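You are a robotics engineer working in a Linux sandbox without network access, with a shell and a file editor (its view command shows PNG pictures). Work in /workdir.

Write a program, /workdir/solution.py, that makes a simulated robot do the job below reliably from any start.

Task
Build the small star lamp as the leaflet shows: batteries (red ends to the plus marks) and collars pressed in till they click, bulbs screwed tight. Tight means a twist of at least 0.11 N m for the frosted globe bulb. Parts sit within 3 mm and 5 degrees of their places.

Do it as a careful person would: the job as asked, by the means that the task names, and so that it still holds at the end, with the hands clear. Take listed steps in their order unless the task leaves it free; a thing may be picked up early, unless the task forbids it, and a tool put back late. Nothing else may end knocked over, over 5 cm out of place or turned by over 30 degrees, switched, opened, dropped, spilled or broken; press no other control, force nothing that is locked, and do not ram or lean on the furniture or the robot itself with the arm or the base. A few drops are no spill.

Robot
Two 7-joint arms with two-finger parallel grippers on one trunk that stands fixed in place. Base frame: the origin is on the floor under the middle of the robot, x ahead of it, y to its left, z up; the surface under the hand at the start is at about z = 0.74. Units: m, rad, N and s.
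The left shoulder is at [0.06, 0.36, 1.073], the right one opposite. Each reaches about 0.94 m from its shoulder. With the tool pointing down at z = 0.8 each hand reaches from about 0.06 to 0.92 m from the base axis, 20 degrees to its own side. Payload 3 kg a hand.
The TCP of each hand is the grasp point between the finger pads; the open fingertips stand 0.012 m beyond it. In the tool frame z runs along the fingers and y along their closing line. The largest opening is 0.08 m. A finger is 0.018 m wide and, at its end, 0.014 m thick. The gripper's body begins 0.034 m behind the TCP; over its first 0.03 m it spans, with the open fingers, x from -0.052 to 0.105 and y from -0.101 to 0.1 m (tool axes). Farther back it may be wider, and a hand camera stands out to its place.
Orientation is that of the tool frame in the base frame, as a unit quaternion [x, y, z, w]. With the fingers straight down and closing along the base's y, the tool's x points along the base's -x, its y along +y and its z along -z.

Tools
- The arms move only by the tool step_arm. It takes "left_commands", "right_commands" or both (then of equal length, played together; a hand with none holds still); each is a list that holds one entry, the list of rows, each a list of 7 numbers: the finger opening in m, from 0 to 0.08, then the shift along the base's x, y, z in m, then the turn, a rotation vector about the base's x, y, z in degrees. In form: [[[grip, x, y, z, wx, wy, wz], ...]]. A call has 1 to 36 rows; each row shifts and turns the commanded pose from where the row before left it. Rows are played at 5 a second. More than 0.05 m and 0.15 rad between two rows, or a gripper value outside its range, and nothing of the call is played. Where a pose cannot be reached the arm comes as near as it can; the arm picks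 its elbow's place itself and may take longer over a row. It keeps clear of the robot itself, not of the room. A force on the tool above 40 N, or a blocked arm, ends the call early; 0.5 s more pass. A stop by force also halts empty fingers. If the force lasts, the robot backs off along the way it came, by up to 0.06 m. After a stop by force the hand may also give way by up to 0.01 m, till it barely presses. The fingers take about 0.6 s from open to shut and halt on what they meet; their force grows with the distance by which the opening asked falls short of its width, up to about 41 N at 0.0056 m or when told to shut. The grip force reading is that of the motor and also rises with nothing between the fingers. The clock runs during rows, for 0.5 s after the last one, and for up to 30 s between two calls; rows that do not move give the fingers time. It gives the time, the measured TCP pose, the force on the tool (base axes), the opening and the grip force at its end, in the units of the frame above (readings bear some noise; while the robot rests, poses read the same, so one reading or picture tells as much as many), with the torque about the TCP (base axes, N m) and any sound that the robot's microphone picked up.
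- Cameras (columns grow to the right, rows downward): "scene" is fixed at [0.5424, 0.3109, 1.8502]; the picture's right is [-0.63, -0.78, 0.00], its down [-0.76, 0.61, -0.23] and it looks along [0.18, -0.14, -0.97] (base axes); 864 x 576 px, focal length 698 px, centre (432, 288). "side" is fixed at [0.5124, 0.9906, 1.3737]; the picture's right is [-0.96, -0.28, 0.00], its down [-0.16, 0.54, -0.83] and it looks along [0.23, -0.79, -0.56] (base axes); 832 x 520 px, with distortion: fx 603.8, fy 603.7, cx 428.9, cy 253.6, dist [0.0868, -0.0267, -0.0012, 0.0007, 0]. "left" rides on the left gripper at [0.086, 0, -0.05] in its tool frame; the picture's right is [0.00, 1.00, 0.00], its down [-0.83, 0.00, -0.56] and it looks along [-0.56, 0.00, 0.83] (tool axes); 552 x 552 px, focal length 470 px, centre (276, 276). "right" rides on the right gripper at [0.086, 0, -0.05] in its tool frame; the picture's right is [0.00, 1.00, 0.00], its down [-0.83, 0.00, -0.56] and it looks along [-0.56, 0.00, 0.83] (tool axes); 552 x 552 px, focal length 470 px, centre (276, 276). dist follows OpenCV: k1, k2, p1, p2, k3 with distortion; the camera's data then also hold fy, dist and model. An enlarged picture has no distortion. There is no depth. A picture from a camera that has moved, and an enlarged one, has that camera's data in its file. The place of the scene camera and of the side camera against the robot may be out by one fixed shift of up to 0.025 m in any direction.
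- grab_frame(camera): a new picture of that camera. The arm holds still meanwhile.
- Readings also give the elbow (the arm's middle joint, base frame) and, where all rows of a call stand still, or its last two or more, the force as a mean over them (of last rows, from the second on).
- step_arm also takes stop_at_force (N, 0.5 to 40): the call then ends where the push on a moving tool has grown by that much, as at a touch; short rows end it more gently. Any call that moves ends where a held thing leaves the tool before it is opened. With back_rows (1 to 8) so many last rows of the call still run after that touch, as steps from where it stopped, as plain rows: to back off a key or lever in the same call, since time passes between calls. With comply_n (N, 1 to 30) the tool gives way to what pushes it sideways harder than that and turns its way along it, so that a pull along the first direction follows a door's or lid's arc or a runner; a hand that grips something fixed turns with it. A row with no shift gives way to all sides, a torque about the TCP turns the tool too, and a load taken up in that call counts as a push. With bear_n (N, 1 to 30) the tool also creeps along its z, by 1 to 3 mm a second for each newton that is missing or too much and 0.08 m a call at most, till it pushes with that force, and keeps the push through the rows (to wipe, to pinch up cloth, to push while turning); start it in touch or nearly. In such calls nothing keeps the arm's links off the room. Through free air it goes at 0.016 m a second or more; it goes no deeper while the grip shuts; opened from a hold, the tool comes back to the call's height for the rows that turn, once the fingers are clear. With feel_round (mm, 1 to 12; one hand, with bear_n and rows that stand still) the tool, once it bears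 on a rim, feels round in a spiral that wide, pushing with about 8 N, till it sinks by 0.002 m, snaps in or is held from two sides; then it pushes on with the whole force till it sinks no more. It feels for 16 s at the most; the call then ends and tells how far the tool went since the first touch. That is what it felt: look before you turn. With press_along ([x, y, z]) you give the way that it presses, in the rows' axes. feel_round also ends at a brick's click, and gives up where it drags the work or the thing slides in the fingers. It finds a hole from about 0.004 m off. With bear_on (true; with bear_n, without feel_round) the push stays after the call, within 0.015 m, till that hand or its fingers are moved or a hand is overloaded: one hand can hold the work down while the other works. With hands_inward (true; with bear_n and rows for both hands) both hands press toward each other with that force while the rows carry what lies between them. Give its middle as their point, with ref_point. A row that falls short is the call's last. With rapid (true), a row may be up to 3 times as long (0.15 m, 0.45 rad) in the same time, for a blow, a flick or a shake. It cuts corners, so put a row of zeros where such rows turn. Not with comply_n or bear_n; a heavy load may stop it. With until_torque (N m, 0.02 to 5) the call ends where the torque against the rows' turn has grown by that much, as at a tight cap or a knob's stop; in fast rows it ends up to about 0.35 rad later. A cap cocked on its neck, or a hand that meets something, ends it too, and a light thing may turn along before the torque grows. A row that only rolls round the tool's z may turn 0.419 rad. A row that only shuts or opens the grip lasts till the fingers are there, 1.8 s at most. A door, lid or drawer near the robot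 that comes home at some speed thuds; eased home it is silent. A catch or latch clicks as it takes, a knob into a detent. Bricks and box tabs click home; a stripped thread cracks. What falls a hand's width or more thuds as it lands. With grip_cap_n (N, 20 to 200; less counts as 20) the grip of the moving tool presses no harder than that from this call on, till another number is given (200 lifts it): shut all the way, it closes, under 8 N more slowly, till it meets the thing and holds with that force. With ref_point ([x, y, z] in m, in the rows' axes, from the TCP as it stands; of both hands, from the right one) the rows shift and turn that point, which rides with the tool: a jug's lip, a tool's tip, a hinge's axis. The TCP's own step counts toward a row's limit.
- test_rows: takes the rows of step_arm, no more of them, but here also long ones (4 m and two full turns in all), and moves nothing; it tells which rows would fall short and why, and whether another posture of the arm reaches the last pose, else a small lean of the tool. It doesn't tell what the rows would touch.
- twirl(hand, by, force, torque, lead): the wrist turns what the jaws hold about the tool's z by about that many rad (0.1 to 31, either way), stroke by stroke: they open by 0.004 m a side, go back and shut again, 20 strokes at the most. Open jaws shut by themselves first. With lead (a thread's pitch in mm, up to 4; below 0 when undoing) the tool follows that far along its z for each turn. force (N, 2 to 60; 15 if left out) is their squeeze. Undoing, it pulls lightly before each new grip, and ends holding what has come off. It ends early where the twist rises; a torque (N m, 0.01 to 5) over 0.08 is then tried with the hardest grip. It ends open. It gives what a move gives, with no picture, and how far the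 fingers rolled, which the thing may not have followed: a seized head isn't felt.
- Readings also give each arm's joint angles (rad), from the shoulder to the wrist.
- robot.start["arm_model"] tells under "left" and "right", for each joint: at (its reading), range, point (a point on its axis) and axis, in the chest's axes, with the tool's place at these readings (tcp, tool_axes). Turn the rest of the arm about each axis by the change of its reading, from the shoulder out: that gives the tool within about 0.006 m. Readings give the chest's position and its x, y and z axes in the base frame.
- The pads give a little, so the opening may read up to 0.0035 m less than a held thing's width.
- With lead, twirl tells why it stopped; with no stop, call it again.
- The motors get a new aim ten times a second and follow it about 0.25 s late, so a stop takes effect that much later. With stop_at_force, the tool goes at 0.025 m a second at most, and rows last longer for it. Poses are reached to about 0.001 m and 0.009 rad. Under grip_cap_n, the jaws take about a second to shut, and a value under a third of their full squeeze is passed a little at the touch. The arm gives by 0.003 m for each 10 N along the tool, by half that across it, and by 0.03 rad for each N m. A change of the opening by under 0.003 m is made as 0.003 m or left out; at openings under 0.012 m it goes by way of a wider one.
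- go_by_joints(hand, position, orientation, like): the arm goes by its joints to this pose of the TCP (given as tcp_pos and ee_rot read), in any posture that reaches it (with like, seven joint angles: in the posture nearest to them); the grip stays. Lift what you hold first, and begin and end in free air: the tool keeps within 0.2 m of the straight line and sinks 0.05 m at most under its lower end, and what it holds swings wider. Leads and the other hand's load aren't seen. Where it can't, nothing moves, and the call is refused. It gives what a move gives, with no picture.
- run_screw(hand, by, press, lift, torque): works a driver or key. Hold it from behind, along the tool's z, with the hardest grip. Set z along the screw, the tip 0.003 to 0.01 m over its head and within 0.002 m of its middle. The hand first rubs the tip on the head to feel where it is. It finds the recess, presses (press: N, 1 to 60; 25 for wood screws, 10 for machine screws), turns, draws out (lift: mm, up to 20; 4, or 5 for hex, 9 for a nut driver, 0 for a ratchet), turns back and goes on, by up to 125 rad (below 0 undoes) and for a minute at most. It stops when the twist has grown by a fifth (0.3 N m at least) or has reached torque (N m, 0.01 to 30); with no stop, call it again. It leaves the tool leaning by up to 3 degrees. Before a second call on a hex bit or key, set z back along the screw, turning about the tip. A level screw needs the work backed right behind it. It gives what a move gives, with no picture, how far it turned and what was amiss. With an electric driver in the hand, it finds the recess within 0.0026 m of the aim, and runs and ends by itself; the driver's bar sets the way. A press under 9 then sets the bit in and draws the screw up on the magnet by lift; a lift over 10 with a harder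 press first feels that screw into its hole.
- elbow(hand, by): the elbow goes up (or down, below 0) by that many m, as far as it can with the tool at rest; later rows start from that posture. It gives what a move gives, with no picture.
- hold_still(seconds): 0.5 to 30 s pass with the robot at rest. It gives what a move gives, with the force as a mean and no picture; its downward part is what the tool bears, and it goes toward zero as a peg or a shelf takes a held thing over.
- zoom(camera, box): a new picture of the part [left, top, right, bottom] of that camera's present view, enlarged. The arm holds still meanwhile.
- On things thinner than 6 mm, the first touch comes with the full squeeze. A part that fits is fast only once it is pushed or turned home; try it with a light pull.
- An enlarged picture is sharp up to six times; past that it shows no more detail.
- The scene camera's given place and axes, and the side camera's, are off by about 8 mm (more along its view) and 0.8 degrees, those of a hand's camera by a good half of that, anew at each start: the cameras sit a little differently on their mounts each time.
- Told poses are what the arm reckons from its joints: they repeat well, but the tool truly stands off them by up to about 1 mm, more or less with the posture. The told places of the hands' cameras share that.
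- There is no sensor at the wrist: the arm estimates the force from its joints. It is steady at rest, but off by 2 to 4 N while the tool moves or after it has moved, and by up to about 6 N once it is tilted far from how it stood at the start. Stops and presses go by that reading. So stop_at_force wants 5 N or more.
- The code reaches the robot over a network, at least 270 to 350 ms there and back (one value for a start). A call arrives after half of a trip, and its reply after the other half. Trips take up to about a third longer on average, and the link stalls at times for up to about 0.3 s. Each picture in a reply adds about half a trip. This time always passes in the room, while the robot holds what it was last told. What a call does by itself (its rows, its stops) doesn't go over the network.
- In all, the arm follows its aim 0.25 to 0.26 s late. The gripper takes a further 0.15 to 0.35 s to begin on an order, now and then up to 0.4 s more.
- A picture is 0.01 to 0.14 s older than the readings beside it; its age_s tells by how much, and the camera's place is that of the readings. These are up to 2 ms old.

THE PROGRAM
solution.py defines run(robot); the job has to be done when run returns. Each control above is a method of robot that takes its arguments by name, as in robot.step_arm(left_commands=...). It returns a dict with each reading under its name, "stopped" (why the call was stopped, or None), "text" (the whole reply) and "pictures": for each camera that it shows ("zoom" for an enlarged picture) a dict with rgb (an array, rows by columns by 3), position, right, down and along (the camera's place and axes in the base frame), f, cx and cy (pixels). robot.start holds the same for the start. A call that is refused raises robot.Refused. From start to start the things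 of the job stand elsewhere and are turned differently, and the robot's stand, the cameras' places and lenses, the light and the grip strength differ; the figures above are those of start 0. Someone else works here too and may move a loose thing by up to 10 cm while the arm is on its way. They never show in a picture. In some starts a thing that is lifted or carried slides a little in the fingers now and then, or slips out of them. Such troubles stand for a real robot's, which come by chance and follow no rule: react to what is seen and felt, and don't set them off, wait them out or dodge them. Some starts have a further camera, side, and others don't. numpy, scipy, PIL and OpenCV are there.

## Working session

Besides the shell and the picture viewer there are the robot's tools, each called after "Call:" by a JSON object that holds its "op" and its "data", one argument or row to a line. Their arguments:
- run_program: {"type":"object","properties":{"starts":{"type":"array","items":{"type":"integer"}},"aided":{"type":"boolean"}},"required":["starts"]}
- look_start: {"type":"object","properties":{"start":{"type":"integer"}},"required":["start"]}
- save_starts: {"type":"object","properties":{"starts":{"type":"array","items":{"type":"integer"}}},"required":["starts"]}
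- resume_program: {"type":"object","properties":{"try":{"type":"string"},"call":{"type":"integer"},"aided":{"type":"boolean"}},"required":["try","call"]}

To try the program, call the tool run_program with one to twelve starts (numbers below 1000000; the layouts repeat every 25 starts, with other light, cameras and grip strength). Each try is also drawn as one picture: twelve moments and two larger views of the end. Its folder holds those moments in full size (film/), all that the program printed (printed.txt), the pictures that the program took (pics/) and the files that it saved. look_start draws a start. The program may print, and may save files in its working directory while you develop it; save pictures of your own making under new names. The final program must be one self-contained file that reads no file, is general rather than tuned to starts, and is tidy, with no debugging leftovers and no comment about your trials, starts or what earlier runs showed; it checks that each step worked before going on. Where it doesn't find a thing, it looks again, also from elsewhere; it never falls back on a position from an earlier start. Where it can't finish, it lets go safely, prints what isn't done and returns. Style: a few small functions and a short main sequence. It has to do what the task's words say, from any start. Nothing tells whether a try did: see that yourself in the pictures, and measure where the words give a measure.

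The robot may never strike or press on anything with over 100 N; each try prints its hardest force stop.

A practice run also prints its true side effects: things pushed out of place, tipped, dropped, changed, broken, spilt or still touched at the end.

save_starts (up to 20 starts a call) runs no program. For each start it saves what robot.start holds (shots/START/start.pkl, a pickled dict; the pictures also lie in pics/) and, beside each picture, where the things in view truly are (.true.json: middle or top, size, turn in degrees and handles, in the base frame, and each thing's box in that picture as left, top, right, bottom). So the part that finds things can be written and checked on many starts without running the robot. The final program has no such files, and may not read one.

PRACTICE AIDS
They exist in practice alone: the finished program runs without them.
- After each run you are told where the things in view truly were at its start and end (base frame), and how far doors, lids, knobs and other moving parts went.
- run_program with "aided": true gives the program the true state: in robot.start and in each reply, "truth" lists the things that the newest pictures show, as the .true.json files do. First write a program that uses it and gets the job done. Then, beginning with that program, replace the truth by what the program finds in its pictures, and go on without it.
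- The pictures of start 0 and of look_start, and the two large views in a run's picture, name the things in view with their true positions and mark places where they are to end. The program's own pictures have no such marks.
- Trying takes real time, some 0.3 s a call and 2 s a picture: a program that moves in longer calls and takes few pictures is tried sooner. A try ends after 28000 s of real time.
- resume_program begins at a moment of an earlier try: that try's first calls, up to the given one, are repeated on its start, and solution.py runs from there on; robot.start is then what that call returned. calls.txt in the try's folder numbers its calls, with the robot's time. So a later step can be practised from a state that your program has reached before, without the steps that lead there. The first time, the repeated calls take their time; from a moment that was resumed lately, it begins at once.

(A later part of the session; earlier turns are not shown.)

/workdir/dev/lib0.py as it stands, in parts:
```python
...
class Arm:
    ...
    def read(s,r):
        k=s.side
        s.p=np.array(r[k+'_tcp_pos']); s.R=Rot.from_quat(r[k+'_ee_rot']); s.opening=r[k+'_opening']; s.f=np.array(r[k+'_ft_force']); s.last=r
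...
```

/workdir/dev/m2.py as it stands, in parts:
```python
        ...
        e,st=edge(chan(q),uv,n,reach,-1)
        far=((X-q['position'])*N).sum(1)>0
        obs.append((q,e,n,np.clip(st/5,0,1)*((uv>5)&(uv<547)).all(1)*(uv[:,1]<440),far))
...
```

View /workdir/view/a.png

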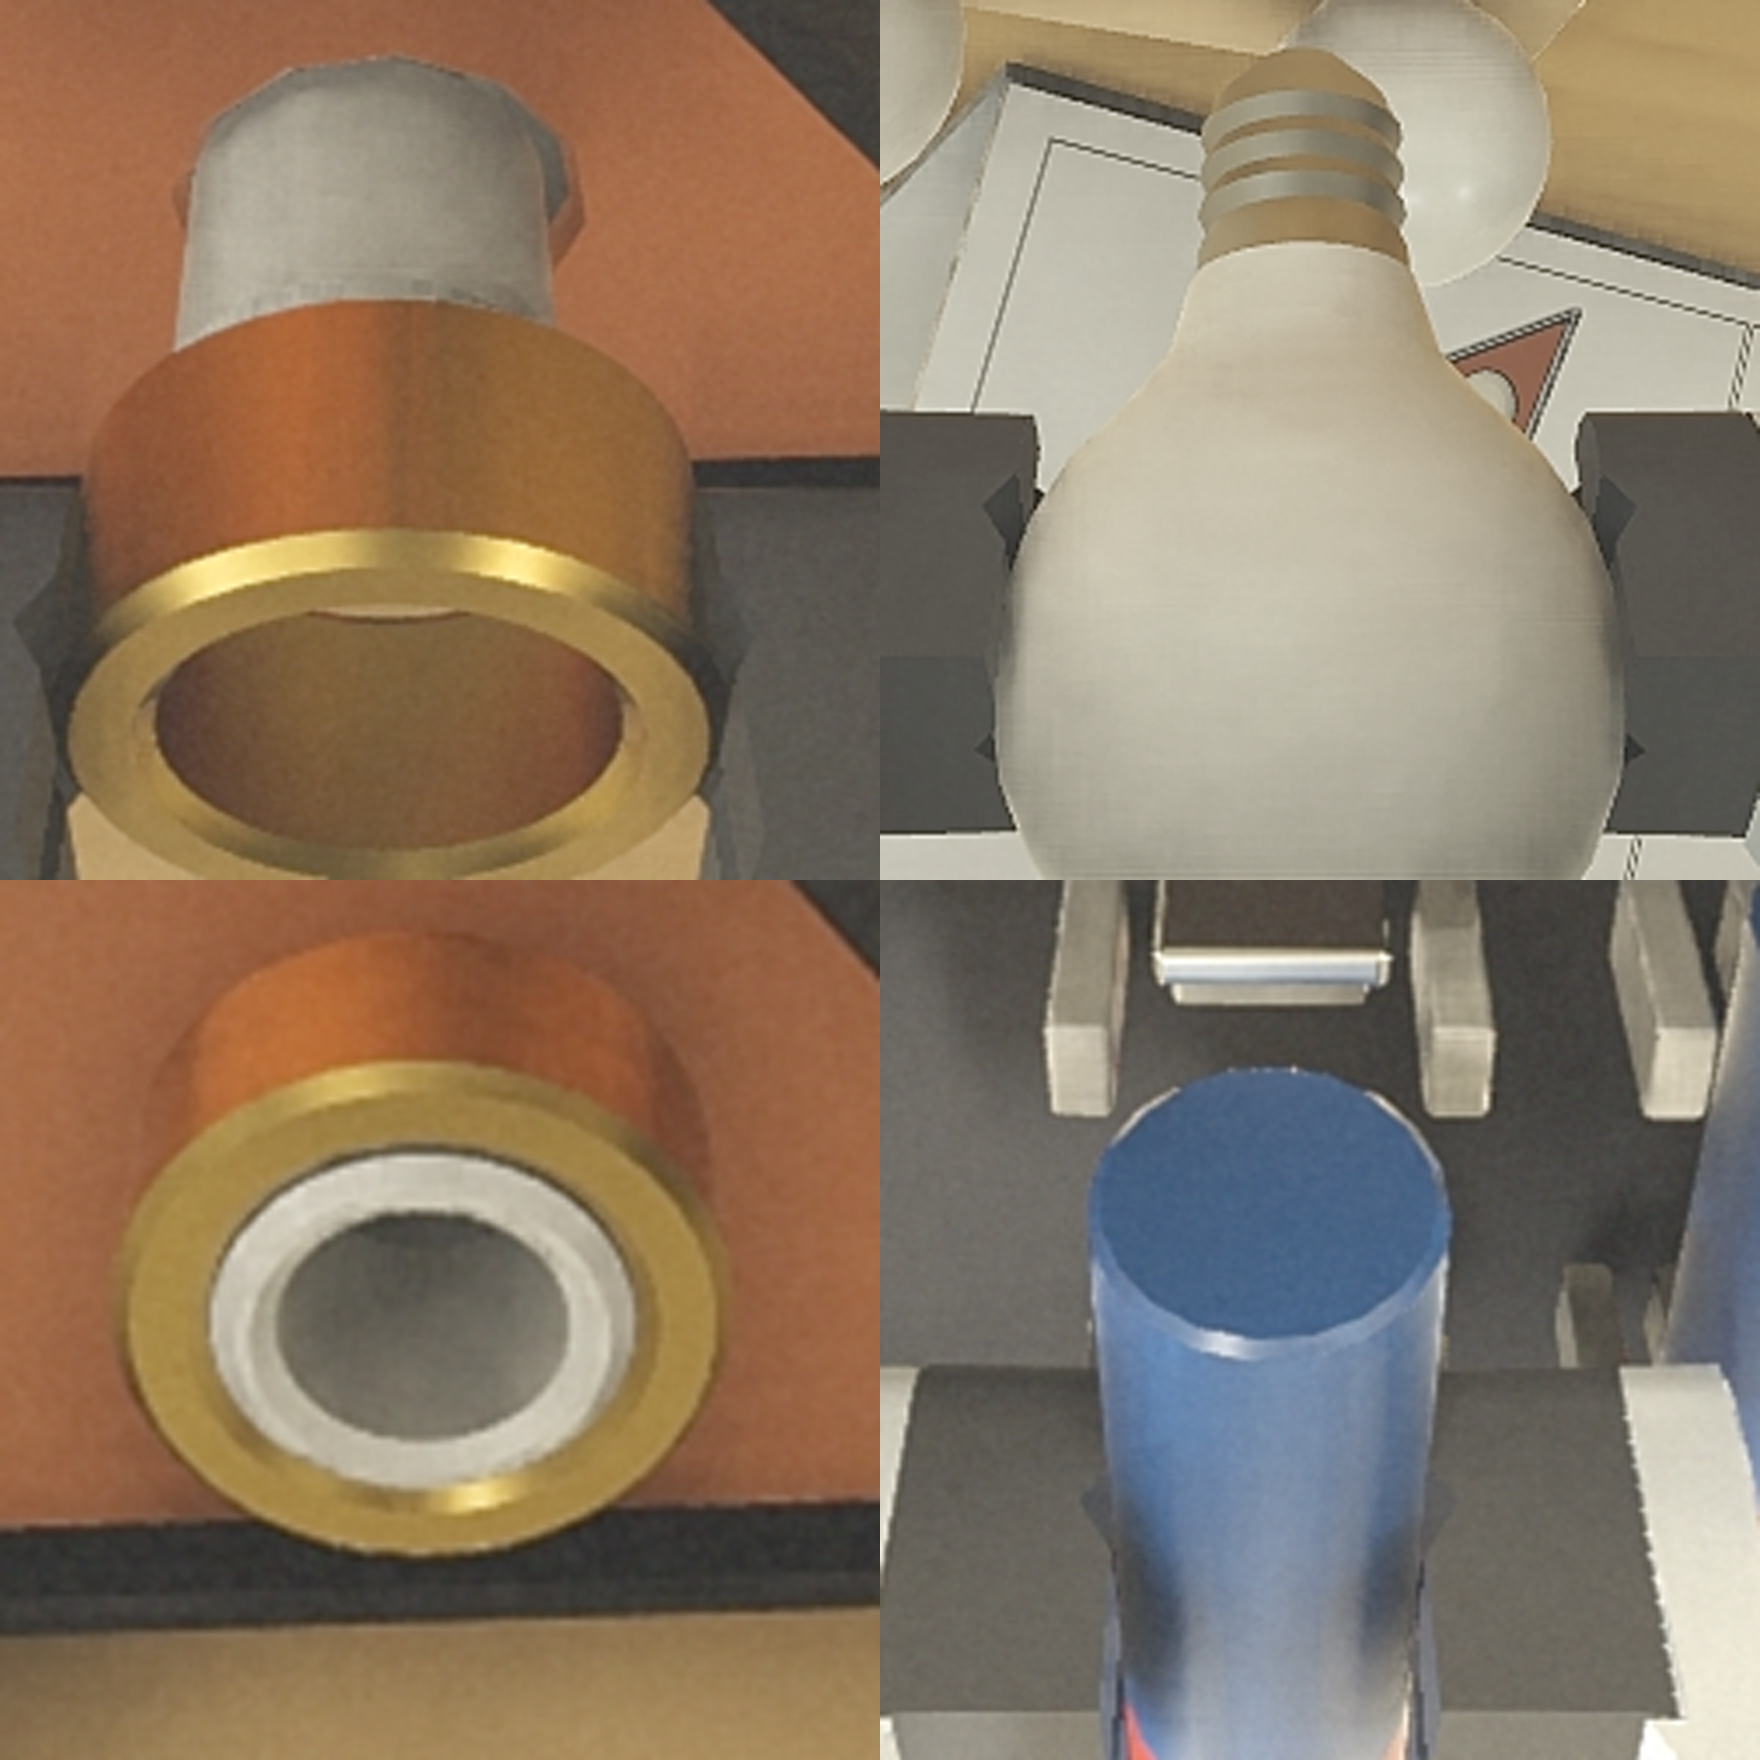

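```bash
mkdir -p /workdir/src; cd /workdir/src; cat > a_vision.py <<'E'
"""Builds the small star lamp: batteries, face, collars and bulbs, in the leaflet's order."""
from collections import namedtuple

import cv2
import numpy as np
from scipy.ndimage import map_coordinates
from scipy.optimize import least_squares
from scipy.spatial.transform import Rotation

MM = 0.001
DEG = np.pi / 180
TABLE = 0.74
UP = np.array([0.0, 0.0, 1.0])
FIFTHS = np.arange(5) * 72 * DEG


# ---------------------------------------------------------------- poses, as 4 x 4 matrices

def frame(position=(0, 0, 0), turn=(0, 0, 0)):
    pose = np.eye(4)
    pose[:3, :3] = Rotation.from_rotvec(turn).as_matrix()
    pose[:3, 3] = position
    return pose


def apply(pose, points):
    return np.asarray(points) @ pose[:3, :3].T + pose[:3, 3]


def shifted(pose, shift):
    return frame(shift) @ pose


def yaw_of(pose):
    return np.arctan2(pose[1, 0], pose[0, 0])


def turn_of(matrix):
    return Rotation.from_matrix(matrix[:3, :3]).as_rotvec()


def level(angles):
    """Horizontal unit vectors at these angles."""
    return np.stack([np.cos(angles), np.sin(angles), np.zeros_like(angles)], -1)


def apart(a, b):
    """Horizontal distance between two points."""
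    return np.hypot(a[0] - b[0], a[1] - b[1])


def wrapped(angle, period=2 * np.pi):
    return (angle + period / 2) % period - period / 2


# ---------------------------------------------------------------- pictures

class View:
    """A hand camera's picture, white-balanced, with the camera's corrected pose."""

    def __init__(self, picture, mount, gains):
        axes = np.array([picture[key] for key in ("right", "down", "along")]).T
        self.told = frame(picture["position"], turn_of(axes))
        self.camera = self.told @ mount
        self.focal, self.centre = picture["f"], np.array([picture["cx"], picture["cy"]]) - 0.5
        r, g, b = cv2.split(cv2.GaussianBlur(np.float32(picture["rgb"] * gains), (0, 0), 0.8) + 4)
        self.red, self.yellow, self.light = np.log(r / g), np.log(g / b), g / 128
        self.shades = (self.red, self.yellow, b / 128, (r - b) / 128)
        self.clear = np.ones(g.shape, bool)

    def project(self, points, camera=None):
        camera = self.camera if camera is None else camera
        seen = (points - camera[:3, 3]) @ camera[:3, :3]
        return seen[..., :2] / np.maximum(seen[..., 2:], MM) * self.focal + self.centre

    def sample(self, image, pixels):
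        return map_coordinates(np.float32(image), [pixels[..., 1], pixels[..., 0]], order=1)

    def plan(self, mask, height):
        """The mask laid on the table's grid at that height: 1 in it, -1 off it, 0 where unseen."""
        pixels = np.float32(self.project(GRID + height * UP))
        return cv2.remap(np.float32((2.0 * mask - 1) * self.clear), pixels, None, cv2.INTER_LINEAR)


CELL = 2.5 * MM
GRID = np.stack(np.meshgrid(np.arange(0.45, 1.0, CELL), np.arange(-0.5, 0.75, CELL), [0.0], indexing="ij"), -1)[:, :, 0]


def is_brass(view):
    return view.yellow > 0.66


def is_copper(view):
    return (view.red > 0.4) | is_brass(view)


def is_lamp(view):
    return is_copper(view) | ((view.yellow < 0.27) & ((view.light < 0.55) | (view.light > 1.1)))


def is_white(view):
    return (abs(view.yellow) < 0.25) & (view.light > 0.7)


def is_blue(view):
    return (view.yellow < -0.15) & (view.red < -0.1)


def is_red(view):
    return (view.red > 0.55) & (view.yellow < 0.3)


# ---------------------------------------------------------------- shapes
# A shape gives the edges seen from an eye, one row for each sample: point, outward direction,
# tangent, and the blend of View.shades that drops on crossing the edge outward.

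REDDER, YELLOWER, WHITER, COOLER = np.diag([1.0, 1.0, 1.0, -1.0])

SOCKET_SPREAD, SOCKET_TOP = 74.4 * MM, 45 * MM
SOCKETS = SOCKET_SPREAD * level(FIFTHS)
SLOTS = np.array([[14.5, 0, 16], [-14.5, 0, 16]]) * MM
PLUS_MARKS = np.array([[14.5, -36.2, 6], [-14.5, -36.2, 6]]) * MM
PAN_STAR, PAN_WALL = (142 * MM, 70 * MM), 35 * MM
FACE_STAR, FACE_SEAT = (133 * MM, 65.7 * MM), 27 * MM
GLOBE = 17.5 * MM


def edges(points, outward, tangents, blend):
    return np.hstack([points, outward, tangents, np.tile(blend, (len(points), 1))])


def moved(rows, pose):
    turn = pose[:3, :3].T
    return np.hstack([apply(pose, rows[:, :3]), rows[:, 3:6] @ turn, rows[:, 6:9] @ turn, rows[:, 9:]])


def circle(radius, height, blend, count=36):
    outward = level(np.arange(count) * 2 * np.pi / count)
    return edges(radius * outward + height * UP, outward, np.cross(UP, outward), blend)


def star_corners(tip, notch):
    return level(np.arange(10) * 36 * DEG) * np.tile([tip, notch], 5)[:, None]


def star(size, blend, count=16):
    corners = star_corners(*size)
    sides = np.roll(corners, -1, 0) - corners
    points = (corners[:, None] + np.linspace(0.08, 0.92, count)[:, None] * sides[:, None]).reshape(-1, 3)
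    tangents = np.repeat(sides / np.linalg.norm(sides[0]), count, 0)
    return edges(points, np.cross(tangents, UP), tangents, blend)


def facing(rows, eye):
    return ((eye - rows[:, :3]) * rows[:, 3:6]).sum(1) > 0


def prism(outline, bottom, top, eye):
    """The outline's silhouette when drawn up from bottom to top and seen from above."""
    rows = outline.copy()
    rows[:, 2] = np.where(facing(outline, eye), bottom, top)
    return rows


def flanks(radius, heights, eye, blend):
    """The two straight sides of an upright cylinder."""
    spread = np.arccos(min(1.0, radius / np.hypot(*eye[:2])))
    outward = np.repeat(level(np.arctan2(eye[1], eye[0]) + np.array([-spread, spread])), len(heights), 0)
    return edges(radius * outward + np.tile(heights, 2)[:, None] * UP, outward, np.tile(UP, (len(outward), 1)), blend)


def socket_shape(eye):
    return np.vstack([circle(10.6 * MM, 44.3 * MM, WHITER), circle(7.3 * MM, 44.3 * MM, -WHITER)])


def lamp_shape(eye):
    return np.vstack([prism(star(PAN_STAR, COOLER), 0, PAN_WALL, eye)]
                     + [moved(socket_shape(eye - place), frame(place)) for place in SOCKETS])


def face_shape(eye):
    hole = circle(11.7 * MM, 0, -REDDER, 24)
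    hole[:, 3:6] *= -1
    hole[:, 9:] *= -1
    return prism(np.vstack([star(FACE_STAR, REDDER, 32)] + [moved(hole, frame(place)) for place in SOCKETS]), 0, 3 * MM, eye)


def collar_shape(eye):
    outside = circle(15.5 * MM, 0, YELLOWER, 60)
    rim = circle(15.5 * MM, 5.8 * MM, -REDDER, 60)
    return np.vstack([prism(outside, -7 * MM, 6 * MM, eye), rim[facing(rim, eye)]])


def globe_shape(eye):
    distance = np.linalg.norm(eye)
    axis = np.cross(UP, eye)
    toward = frame(turn=axis / np.linalg.norm(axis) * np.arccos(eye[2] / distance))
    ring = circle(GLOBE * np.sqrt(1 - (GLOBE / distance) ** 2), GLOBE ** 2 / distance, 0.5 * WHITER - YELLOWER, 72)
    return moved(ring, toward)


def battery_shape(eye):
    """The battery lies along x, its red end ahead."""
    laid = frame(turn=(0, -90 * DEG, 0))
    eye = apply(laid.T, eye)
    end, seam = circle(7 * MM, 24.7 * MM, COOLER), circle(7 * MM, -10.7 * MM, COOLER)
    end, seam = end[facing(end, eye) != (eye[2] > 25 * MM)], seam[facing(seam, eye)]
    seam[:, 3:6] = -UP
    return moved(np.vstack([end, seam, flanks(7 * MM, np.linspace(-8, 22, 16) * MM, eye, COOLER),
                            flanks(7 * MM, np.linspace(-22, -13, 5) * MM, eye, REDDER)]), laid)


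def box(left, right, half):
    return np.array([[left, -half], [right, -half], [right, half], [left, half]]) * MM


Kind = namedtuple("Kind", "name shape rest heights patches yaws")
LAMP = Kind("pan", lamp_shape, 0, (0, PAN_WALL), [(is_lamp, star_corners(*PAN_STAR))], np.arange(0, 72, 4) * DEG)
FACE = Kind("face", face_shape, 0, (0, 3 * MM), [(is_copper, star_corners(*FACE_STAR))], np.arange(0, 72, 4) * DEG)
COLLAR = Kind("collar", collar_shape, 7 * MM, (-7 * MM, 7 * MM), [(is_brass, circle(15.5 * MM, 0, WHITER))], [0])
BULB = Kind("bulb", globe_shape, 42.5 * MM, (-4 * MM, 4 * MM), [(is_white, circle(GLOBE, 0, WHITER))], [0])
BATTERY = Kind("battery", battery_shape, 13 * MM, (-2 * MM, 2 * MM),
               [(is_blue, box(-25, 11, 7)), (is_red, box(11, 25, 7))], np.arange(0, 360, 12) * DEG)


# ---------------------------------------------------------------- finding and measuring things

def stencil(outline, yaw):
    """A filter that answers 1 to a patch of this outline: a band inside it less a band outside."""
    half = int(np.abs(outline[:, :2]).max() * 1.05 / CELL) + 4
    corners = outline[:, :2] @ frame(turn=yaw * UP)[:2, :2].T / CELL + half
    shape = cv2.fillPoly(np.zeros((2 * half + 1,) * 2, np.uint8), [np.int32(corners[:, ::-1] * 16)], 1, shift=4)
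    disc = cv2.getStructuringElement(cv2.MORPH_ELLIPSE, (5, 5))
    inner, outer = shape - cv2.erode(shape, disc), cv2.dilate(shape, disc) - shape
    return np.float32(inner / inner.sum() - outer / outer.sum()) / 2


def spot(view, kind, height, least=0.45):
    """Rough poses of the things of a kind that the view shows at that height, best first."""
    plans = [np.minimum(*[view.plan(mask(view), height + z) for z in kind.heights]) for mask, _ in kind.patches]
    scores = np.array([np.mean([cv2.filter2D(plan, -1, stencil(outline, yaw), borderType=cv2.BORDER_CONSTANT)
                                for plan, (_, outline) in zip(plans, kind.patches)], 0) for yaw in kind.yaws])
    best, poses = scores.max(0), []
    while best.max() > least and len(poses) < 12:
        cell = np.unravel_index(best.argmax(), best.shape)
        poses.append(frame(GRID[cell] + height * UP, kind.yaws[scores[:, cell[0], cell[1]].argmax()] * UP))
        best[np.linalg.norm(GRID - GRID[cell], axis=2) < 0.02] = 0
    return poses


def trace(view, shape, pose, reach):
    """Looks for each visible edge sample up to reach pixels to either side of where it is expected."""
    rows = shape(apply(np.linalg.inv(pose), view.camera[:3, 3]))
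    pixels, outward, ahead = [view.project(apply(pose, rows[:, :3] + 1e-4 * way))
                              for way in (0, rows[:, 3:6], rows[:, 6:9])]
    normals = (ahead - pixels)[:, ::-1] * [1, -1]
    normals *= (np.sign((normals * (outward - pixels)).sum(1)) / (np.linalg.norm(normals, axis=1) + 1e-9))[:, None]
    offsets = np.arange(-reach - 1, reach + 1.1, 0.5)
    line = pixels[:, None] + offsets[:, None] * normals[:, None]
    visible = view.sample(view.clear, line[:, [len(offsets) // 2 - 5, len(offsets) // 2 + 5]]).min(1) > 0.99
    rows, line, pixels, normals = rows[visible], line[visible], pixels[visible], normals[visible]
    profile = sum(view.sample(shade, line) * rows[:, [9 + k]] for k, shade in enumerate(view.shades))
    drop = (profile[:, :-2] - profile[:, 2:]) * (view.sample(view.clear, line) > 0.99)[:, 2:]
    peak = 1 + (drop * (1 - 0.5 * (offsets[1:-1] / reach) ** 2))[:, 1:-1].argmax(1)
    before, top, after = [drop[np.arange(len(drop)), peak + k] for k in (-1, 0, 1)]
    offset = offsets[peak + 1] + 0.25 * np.clip((before - after) / np.minimum(before - 2 * top + after, -1e-6), -2, 2)
    weights = np.clip((top - 0.015) / 0.03, 0, 1)
    return rows[:, :3], pixels + offset[:, None] * normals, normals * weights[:, None]


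def misses(view, traced, pose, camera=None):
    points, found, normals = traced
    return ((view.project(apply(pose, points), camera) - found) * normals).sum(1)


def refine(view, shape, pose, give, reaches=(10, 5, 3, 2)):
    """Fits the pose to the picture's edges; give is the doubt in its six freedoms (mm, degrees).

    Returns the pose and the share of the visible edges that bear it out."""
    scale = np.array(give) * np.repeat([MM, DEG], 3)
    step = np.zeros(6)

    def stepped(step):
        return pose @ frame(*np.split(step * scale, 2))

    for reach in reaches:
        traced = trace(view, shape, stepped(step), reach)
        if len(traced[0]) < 15:
            return pose, 0.0
        step = least_squares(lambda s: np.r_[misses(view, traced, stepped(s)), s], step,
                             loss="cauchy", f_scale=reach / 3, max_nfev=12).x
    sharp = np.linalg.norm(traced[2], axis=1) > 0.5
    return stepped(step), np.mean(sharp & (abs(misses(view, traced, stepped(step))) < 1.2))
E
cd ../dev; cat > t0.py <<'E'
import sys; sys.path.insert(0,'/workdir/src')
from a_vision import *
import pickle, time
def load(f): return pickle.load(open(f,'rb'))
x0=np.load('/workdir/dev/x0.npy'); MOUNT0=frame(x0[5:8],x0[8:11])
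def mk(f,mount=MOUNT0,row=None):
    p=load(f); v=View(p,mount,np.ones(3)); v.rgb=p['rgb']; v.p=p
    if row: v.clear[row:]=False
    return v
def draw(v,items,s=2):
    im=cv2.resize(v.rgb,None,fx=s,fy=s,interpolation=cv2.INTER_CUBIC)
    for shape,pose in items:
        pts,found,n=trace(v,shape,pose,3); uv=v.project(apply(pose,pts)); m=misses(v,(pts,found,n),pose)
        for a,mm,nn in zip(uv,m,n):
            ok=abs(mm)<1.2 and np.linalg.norm(nn)>.5
            cv2.circle(im,tuple(np.int32(((a+.5)*s-.5)*16)),16,(0,255,0) if ok else (255,0,255),-1,cv2.LINE_AA,4)
    return im
def sheet(ims,cols,name='a',size=None):
    if size: ims=[cv2.resize(i,(size,size),interpolation=cv2.INTER_AREA) for i in ims]
    while len(ims)%cols: ims.append(ims[0]*0)
    cv2.imwrite(f'/workdir/view/{name}.png',np.vstack([np.hstack(ims[i:i+cols]) for i in range(0,len(ims),cols)])[...,::-1])
def show(T): return (T[:3,3]*1000).round(1).tolist(),np.degrees(turn_of(T)).round(2).tolist()
E
cat > t1.py <<'E'
from t0 import *
import a_vision as A
V=[mk(f'../runs/004_start0/pan{k}.pkl',row=420) for k in range(8)]
for v in V:
    t=time.time(); s=spot(v,LAMP,TABLE,0.3); t1=time.time()-t; T,q=refine(v,lamp_shape,s[0],[10,10,1,0,0,5]); print(len(s),show(s[0]),show(T),round(q,2),round(t1,2),round(time.time()-t,2))
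# free dimensions
def shp(d):
    def f(eye):
        top=star((d[0],d[1]),COOLER); bot=star((d[3],d[4]),COOLER); top[:,2]=d[2]; fc=facing(star((0.142,0.07),COOLER),eye); o=np.where(fc[:,None],bot,top)
        s=np.vstack([circle(d[5],d[6],WHITER),circle(d[7],d[8],-WHITER)])
        return np.vstack([o]+[moved(s,frame(p)) for p in d[9]*level(FIFTHS)])
    return f
x=np.r_[0.7613,0.1483,-0.0988,x0[5:11],0.142,0.070,0.035,0.142,0.070,0.0106,0.0443,0.0073,0.0443,0.0744]
for reach in(8,4,3,2,2):
    obs=[]
    for v in V:
        T=frame([x[0],x[1],TABLE],x[2]*UP); v.camera=v.told@frame(x[3:6],x[6:9]); eye=apply(np.linalg.inv(T),v.camera[:3,3])
        tr=trace(v,shp(x[9:]),T,reach); allp=shp(x[9:])(eye)[:,:3]; idx=np.array([np.linalg.norm(allp-p,axis=1).argmin() for p in tr[0]]); obs.append((v,eye,idx,tr))
    def res(x):
        T=frame([x[0],x[1],TABLE],x[2]*UP); M=frame(x[3:6],x[6:9])
        return np.concatenate([misses(v,(shp(x[9:])(eye)[idx,:3],tr[1],tr[2]),T,v.told@M) for v,eye,idx,tr in obs])
    s=least_squares(res,x,loss='cauchy',f_scale=reach/4,x_scale=0.01); x=s.x; print((x*1000).round(2).tolist(),np.median(abs(s.fun)))
sheet([draw(v,[(shp(x[9:]),T)]) for v in V[1:7]],3,size=660)
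E
python3 t1.py
```

```text
1 ([760.0, 147.5, 740.0], [0.0, 0.0, 68.0]) ([761.7, 148.3, 739.8], [0.0, 0.0, 66.35]) 0.99 0.12 0.15Traceback (most recent call last):
  File "/workdir/dev/t1.py", line 5, in <module>
    t=time.time(); s=spot(v,LAMP,TABLE,0.3); t1=time.time()-t; T,q=refine(v,lamp_shape,s[0],[10,10,1,0,0,5]); print(len(s),show(s[0]),show(T),round(q,2),round(t1,2),round(time.time()-t,2))
                                                                                       ~^^^
IndexError: list index out of range
```

View /workdir/view/a.png

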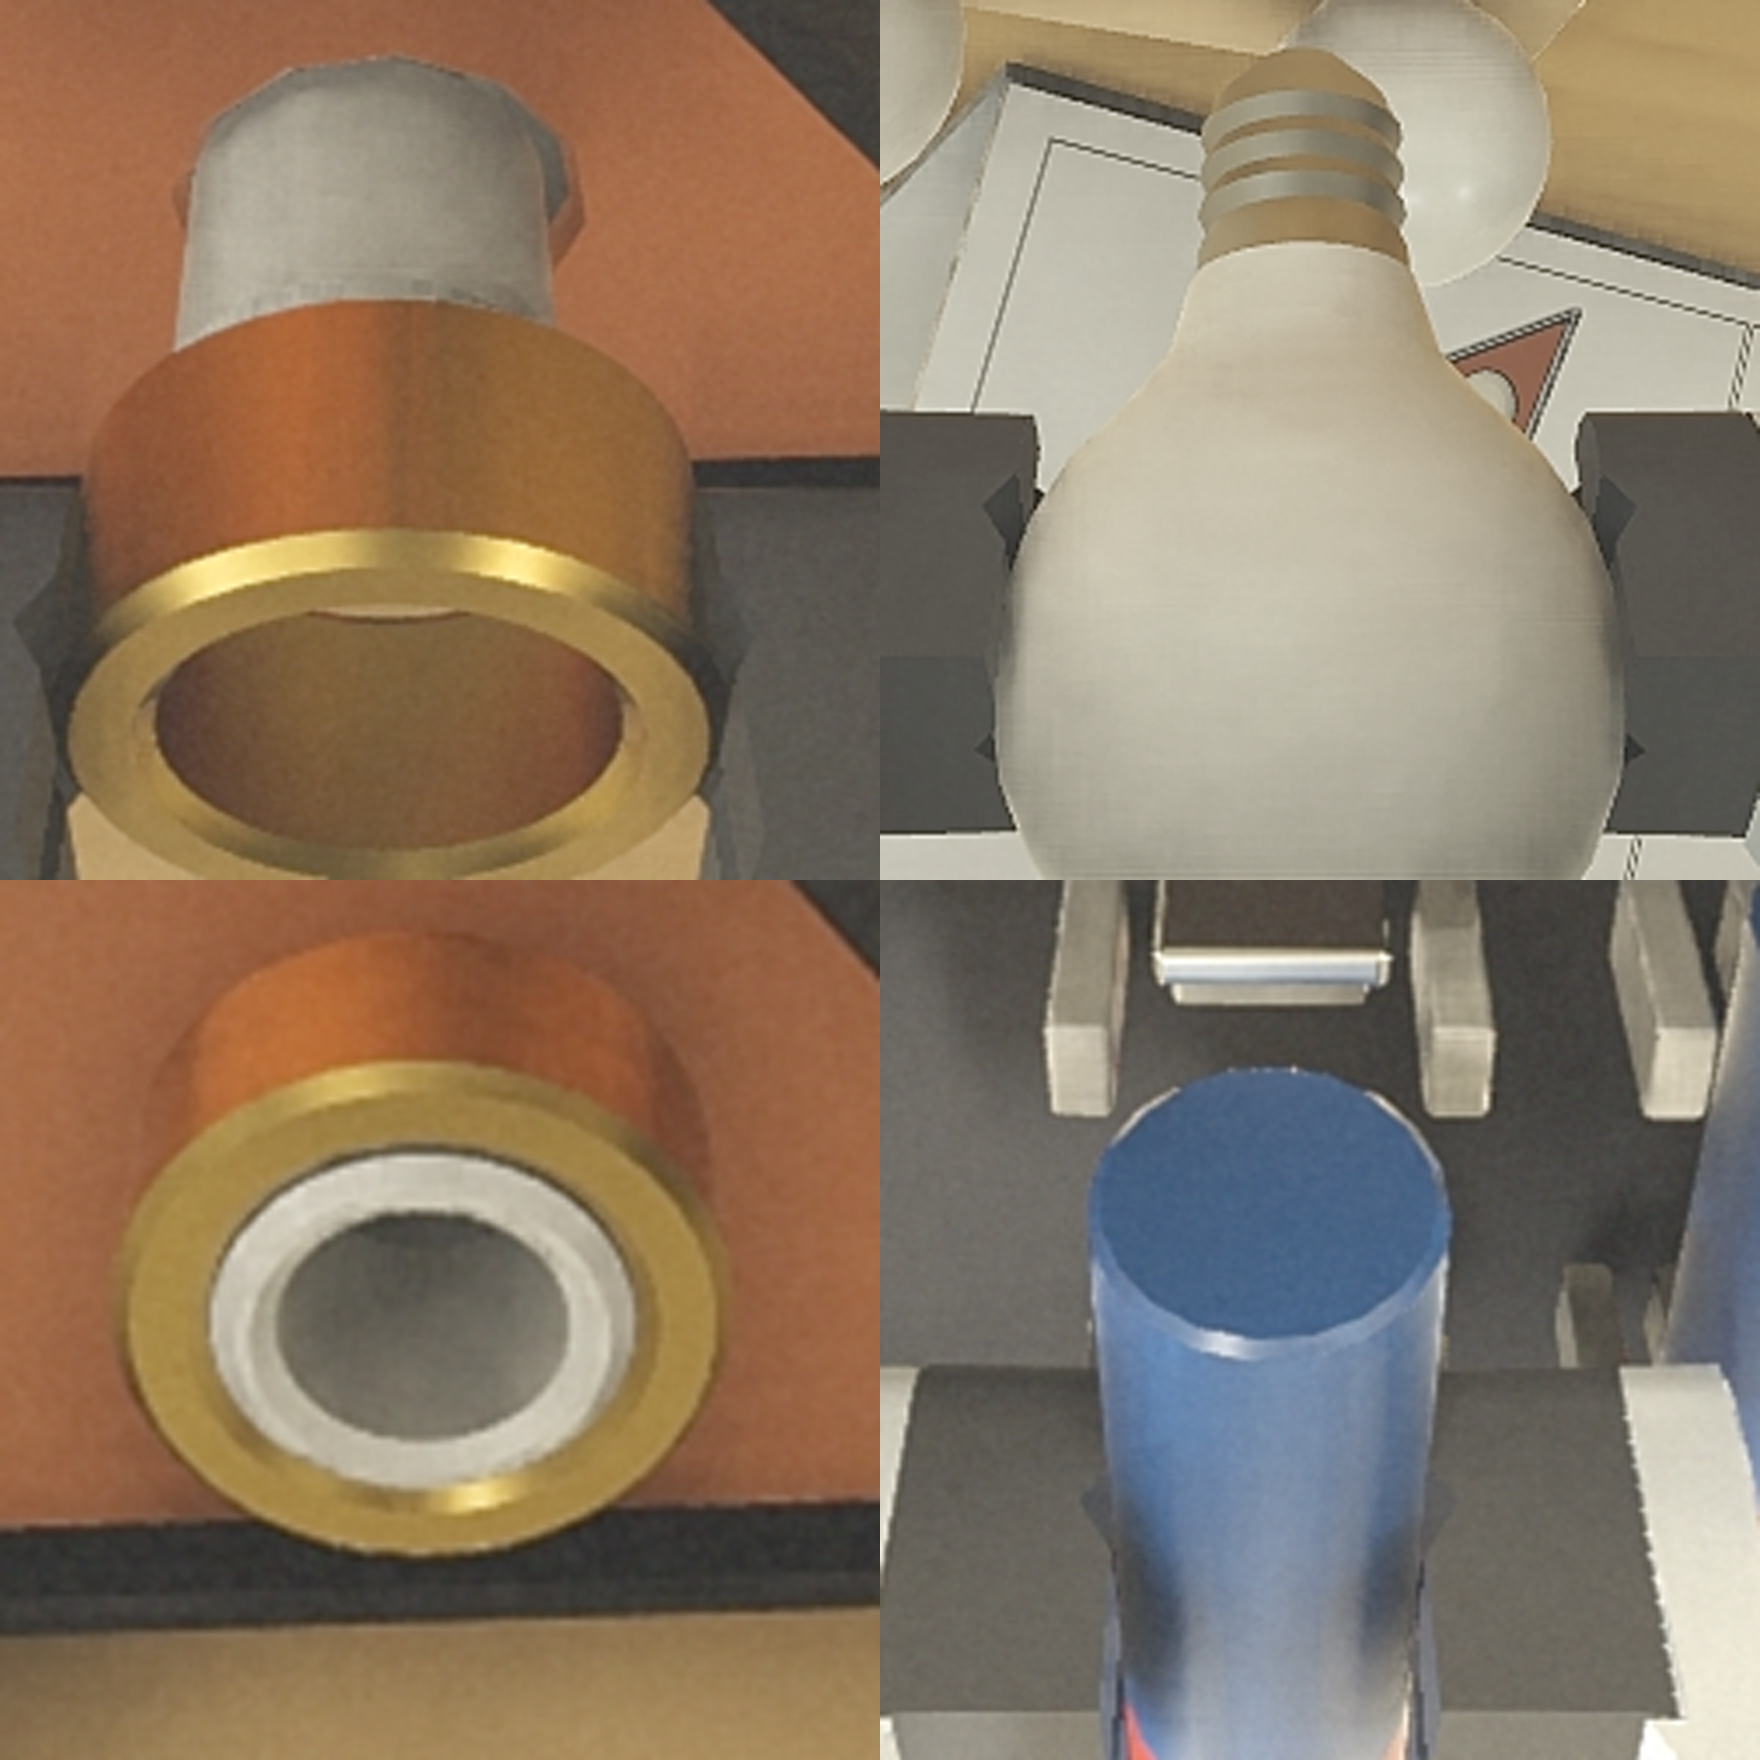

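```bash
cd /workdir/dev; cat > t2.py <<'E'
from t0 import *
V=[mk(f'../runs/004_start0/pan{k}.pkl',row=420) for k in (1,3,6)]
ims=[]
for v in V: ims+= [v.rgb, np.uint8(np.dstack([is_lamp(v),v.yellow<0.27,is_copper(v)])*255)]
sheet(ims,6,size=300)
E
python3 t2.py
```

```text
(no output)
```

View /workdir/view/a.png

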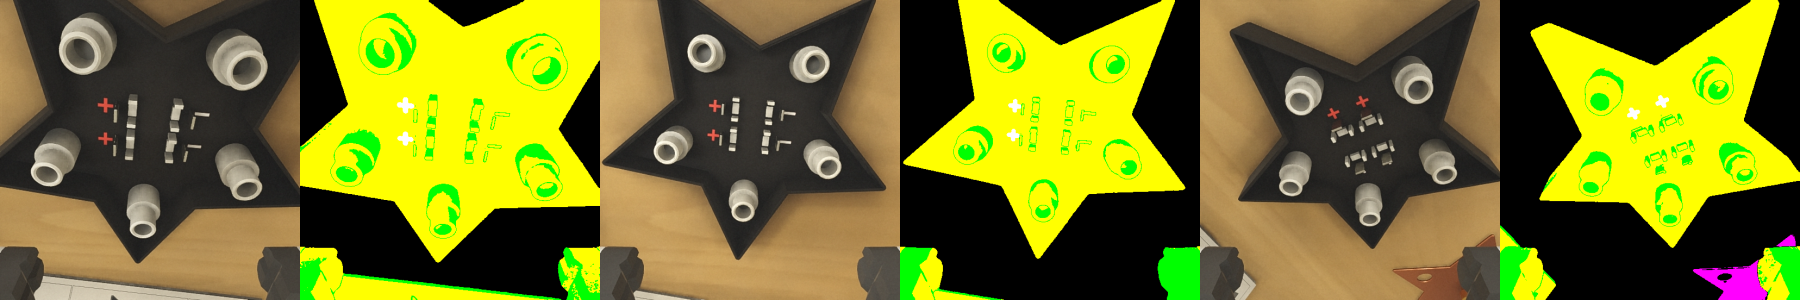

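```bash
cd /workdir/dev; sed -i 's/    return is_copper(view) | ((view.yellow < 0.27) & ((view.light < 0.55) | (view.light > 1.1)))/    return is_copper(view) | (view.yellow < 0.27)/' ../src/a_vision.py; sed -i 's/spot(v,LAMP,TABLE,0.3)/spot(v,LAMP,TABLE,0.15)/' t1.py; python3 t1.py
```

```text
6 ([760.0, 147.5, 740.0], [0.0, 0.0, 68.0]) ([761.7, 148.3, 739.8], [0.0, 0.0, 66.35]) 0.99 0.1 0.13
1 ([760.0, 147.5, 740.0], [0.0, 0.0, 68.0]) ([761.5, 148.3, 740.3], [0.0, 0.0, 66.37]) 0.97 0.08 0.11
3 ([760.0, 147.5, 740.0], [0.0, 0.0, 68.0]) ([761.4, 148.3, 740.3], [0.0, 0.0, 66.34]) 0.98 0.09 0.12
4 ([760.0, 147.5, 740.0], [0.0, 0.0, 68.0]) ([761.3, 148.3, 740.2], [0.0, 0.0, 66.33]) 0.98 0.09 0.12
2 ([760.0, 147.5, 740.0], [0.0, 0.0, 68.0]) ([761.2, 148.3, 740.3], [0.0, 0.0, 66.34]) 0.98 0.09 0.12
3 ([762.5, 150.0, 740.0], [0.0, 0.0, 68.0]) ([761.2, 148.2, 740.2], [0.0, 0.0, 66.28]) 0.98 0.09 0.12
5 ([760.0, 147.5, 740.0], [0.0, 0.0, 68.0]) ([761.4, 148.6, 739.8], [0.0, 0.0, 66.36]) 0.98 0.1 0.12
5 ([760.0, 147.5, 740.0], [0.0, 0.0, 68.0]) ([761.7, 148.4, 740.2], [0.0, 0.0, 66.41]) 0.94 0.1 0.12
[761.34, 148.28, -98.37, -0.93, -2.92, 6.8, -4.62, 2.96, -1.54, 141.99, 70.07, 35.01, 141.05, 69.58, 10.69, 44.73, 7.27, 44.64, 74.2] 0.19913538945243092
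[761.34, 148.29, -98.27, -0.94, -2.91, 6.85, -4.57, 3.02, -1.61, 141.97, 70.05, 34.99, 141.07, 69.61, 10.65, 44.72, 7.27, 44.63, 74.18] 0.18923075973692835
[761.34, 148.29, -98.19, -0.94, -2.92, 6.9, -4.58, 3.04, -1.69, 141.95, 70.04, 34.98, 141.05, 69.62, 10.64, 44.71, 7.27, 44.61, 74.17] 0.18329519974099578
[761.34, 148.29, -98.05, -0.94, -2.92, 6.92, -4.6, 3.07, -1.83, 141.94, 70.04, 34.97, 141.04, 69.63, 10.63, 44.7, 7.27, 44.6, 74.16] 0.18186172832971526
[761.34, 148.29, -98.06, -0.94, -2.92, 6.91, -4.59, 3.07, -1.82, 141.94, 70.04, 34.97, 141.04, 69.63, 10.63, 44.7, 7.27, 44.6, 74.16] 0.18215811969325432
```

```bash
cd /workdir/dev; python3 - <<'E'
import re
s=open('../src/a_vision.py').read()
s=s.replace("SOCKET_SPREAD, SOCKET_TOP = 74.4 * MM","SOCKET_SPREAD, SOCKET_TOP = 74.2 * MM")
s=s.replace("circle(10.6 * MM, 44.3 * MM, WHITER), circle(7.3 * MM, 44.3 * MM, -WHITER)","circle(10.65 * MM, 44.7 * MM, WHITER), circle(7.27 * MM, 44.6 * MM, -WHITER)")
s=s.replace("prism(star(PAN_STAR, COOLER), 0, PAN_WALL, eye)","prism(star(PAN_STAR, COOLER), 0.6 * MM, PAN_WALL, eye)")
s=s.replace('''CELL = 2.5 * MM''','''def white_balance(picture):
    """Channel gains that give the wooden table its usual colour."""
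    view = View(picture, np.eye(4), np.ones(3))
    wood = (abs(view.red - 0.23) < 0.17) & (abs(view.yellow - 0.5) < 0.17)
    return np.exp([0.23 - np.median(view.red[wood]), 0, np.median(view.yellow[wood]) - 0.5])


CELL = 2.5 * MM''')
open('../src/a_vision.py','w').write(s)
E
cat > t3.py <<'E'
from t0 import *
import json
KN={'pan':'pan','face':'face','collar':'collar','bulb':'globe','battery':'blue b'}
for s in range(25):
    d=load(f'../shots/{s}/start.pkl'); line=[]
    for k in('left','right'):
        p=d['pictures'][k]; v=View(p,np.eye(4),white_balance(p)); v.clear[385:]=False
        T=json.load(open(f'../shots/{s}/pics/000_{k}.true.json'))['things']
        for K in (LAMP,FACE,COLLAR,BULB,BATTERY):
            if (k=='left')!=(K in(LAMP,FACE)): continue
            tr=[t for t in T if KN[K.name] in t['name']]; o=[]
            for P in spot(v,K,TABLE+K.rest,0.25 if K in (LAMP,FACE) else 0.45):
                R,q=refine(v,K.shape,P,[10,10,5,0,0,8 if len(K.yaws)>1 else 0])
                e=min([apart(R[:3,3],t['centre']) for t in tr]+[0.999])
                o.append(f'{e*1000:.0f}/{q*100:.0f}')
            line.append(K.name[:3]+f'[{sum("box" in t for t in tr)}] '+' '.join(o))
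    print(s,' | '.join(line))
E
python3 t3.py
```

```text
0 pan[1] 14/98 | fac[1] 10/100 | col[5]  | bul[5] 3/90 2/89 | bat[2] 5/100
1 pan[1] 10/100 11/97 | fac[1] 9/100 | col[5]  | bul[5]  | bat[2] 
2 pan[1] 9/100 | fac[1] 7/100 | col[5]  | bul[5]  | bat[2] 8/100
3 pan[1] 14/99 | fac[1] 14/100 | col[3]  | bul[4]  | bat[0] 
4 pan[1] 12/95 | fac[1] 8/100 | col[5]  | bul[5]  | bat[2] 3/99 3/100
5 pan[1] 12/99 | fac[1] 9/100 | col[4]  | bul[5]  | bat[0] 
6 pan[1] 15/95 | fac[1]  | col[5]  | bul[4]  | bat[2] 7/100 7/99
7 pan[1] 14/97 | fac[1]  | col[5]  | bul[5] 7/88 5/88 | bat[2] 7/100 6/100
8 pan[1] 9/99 | fac[1]  | col[5]  | bul[5] 2/92 1/91 | bat[2] 5/99 6/99
9 pan[1] 22/100 | fac[1] 20/99 | col[5]  | bul[5]  | bat[2] 9/99 9/98
10 pan[1] 14/99 | fac[1] 15/100 | col[4]  | bul[4]  | bat[0] 
11 pan[1] 7/96 | fac[1]  | col[4]  | bul[5] 2/90 3/85 | bat[1] 
12 pan[1] 15/98 | fac[1] 15/99 | col[5]  | bul[5]  | bat[2] 3/98
13 pan[1] 17/99 | fac[1] 16/100 | col[5]  | bul[5] 5/89 5/90 | bat[2] 6/100 6/100
14 pan[1] 16/99 | fac[1] 15/100 | col[5]  | bul[5]  | bat[2] 
15 pan[1] 16/98 | fac[1]  | col[5]  | bul[5]  | bat[2] 2/100 3/100
16 pan[1] 1/99 | fac[1]  | col[5]  | bul[5] 8/92 8/92 | bat[2] 6/100 6/100
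17 pan[1] 16/98 | fac[1]  | col[5]  | bul[4] 2/84 | bat[0] 
18 pan[1] 18/96 | fac[1]  | col[5]  | bul[5]  | bat[1] 
19 pan[1] 10/98 | fac[1] 9/100 | col[5]  | bul[4]  | bat[2] 
20 pan[1] 9/98 | fac[1]  | col[5]  | bul[5]  | bat[2] 5/99
21 pan[1] 11/99 315/5 | fac[1] 11/100 | col[5]  | bul[5] 3/92 2/89 3/83 | bat[0] 
22 pan[1]  | fac[1]  | col[5]  | bul[5]  | bat[2] 8/100 8/96
23 pan[1] 11/98 | fac[1] 9/99 | col[5]  | bul[5]  | bat[2] 2/100 2/100
24 pan[1] 5/99 | fac[1] 6/100 | col[5]  | bul[5]  | bat[2] 2/100 2/97
```

```bash
cd /workdir/dev; cat > t2.py <<'E'
from t0 import *
ims=[]
for s in (1,8,11,14,21,22):
    d=load(f'../shots/{s}/start.pkl'); p=d['pictures']['right']; v=View(p,np.eye(4),white_balance(p)); v.clear[385:]=False
    y=np.uint8(np.clip((v.yellow-0.4)/0.5,0,1)*255)
    pl=[np.minimum(*[v.plan(K.patches[0][0](v),TABLE+K.rest+z) for z in K.heights]) for K in(COLLAR,BULB,BATTERY)]
    ims+=[np.dstack([y,y,np.uint8(is_brass(v))*255])[100:420,200:520],cv2.resize(np.uint8((np.dstack(pl)+1)*127)[30:200,50:220],(320,320),interpolation=cv2.INTER_NEAREST)]
    print([round(float(cv2.filter2D(a,-1,stencil(K.patches[0][1],0)).max()),2) for a,K in zip(pl,(COLLAR,BULB))])
sheet(ims,4)
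E
python3 t2.py
```

```text
[0.24, 0.37]
[0.19, 0.67]
[0.19, 0.56]
[0.31, 0.21]
[0.19, 0.73]
[0.29, 0.47]
```

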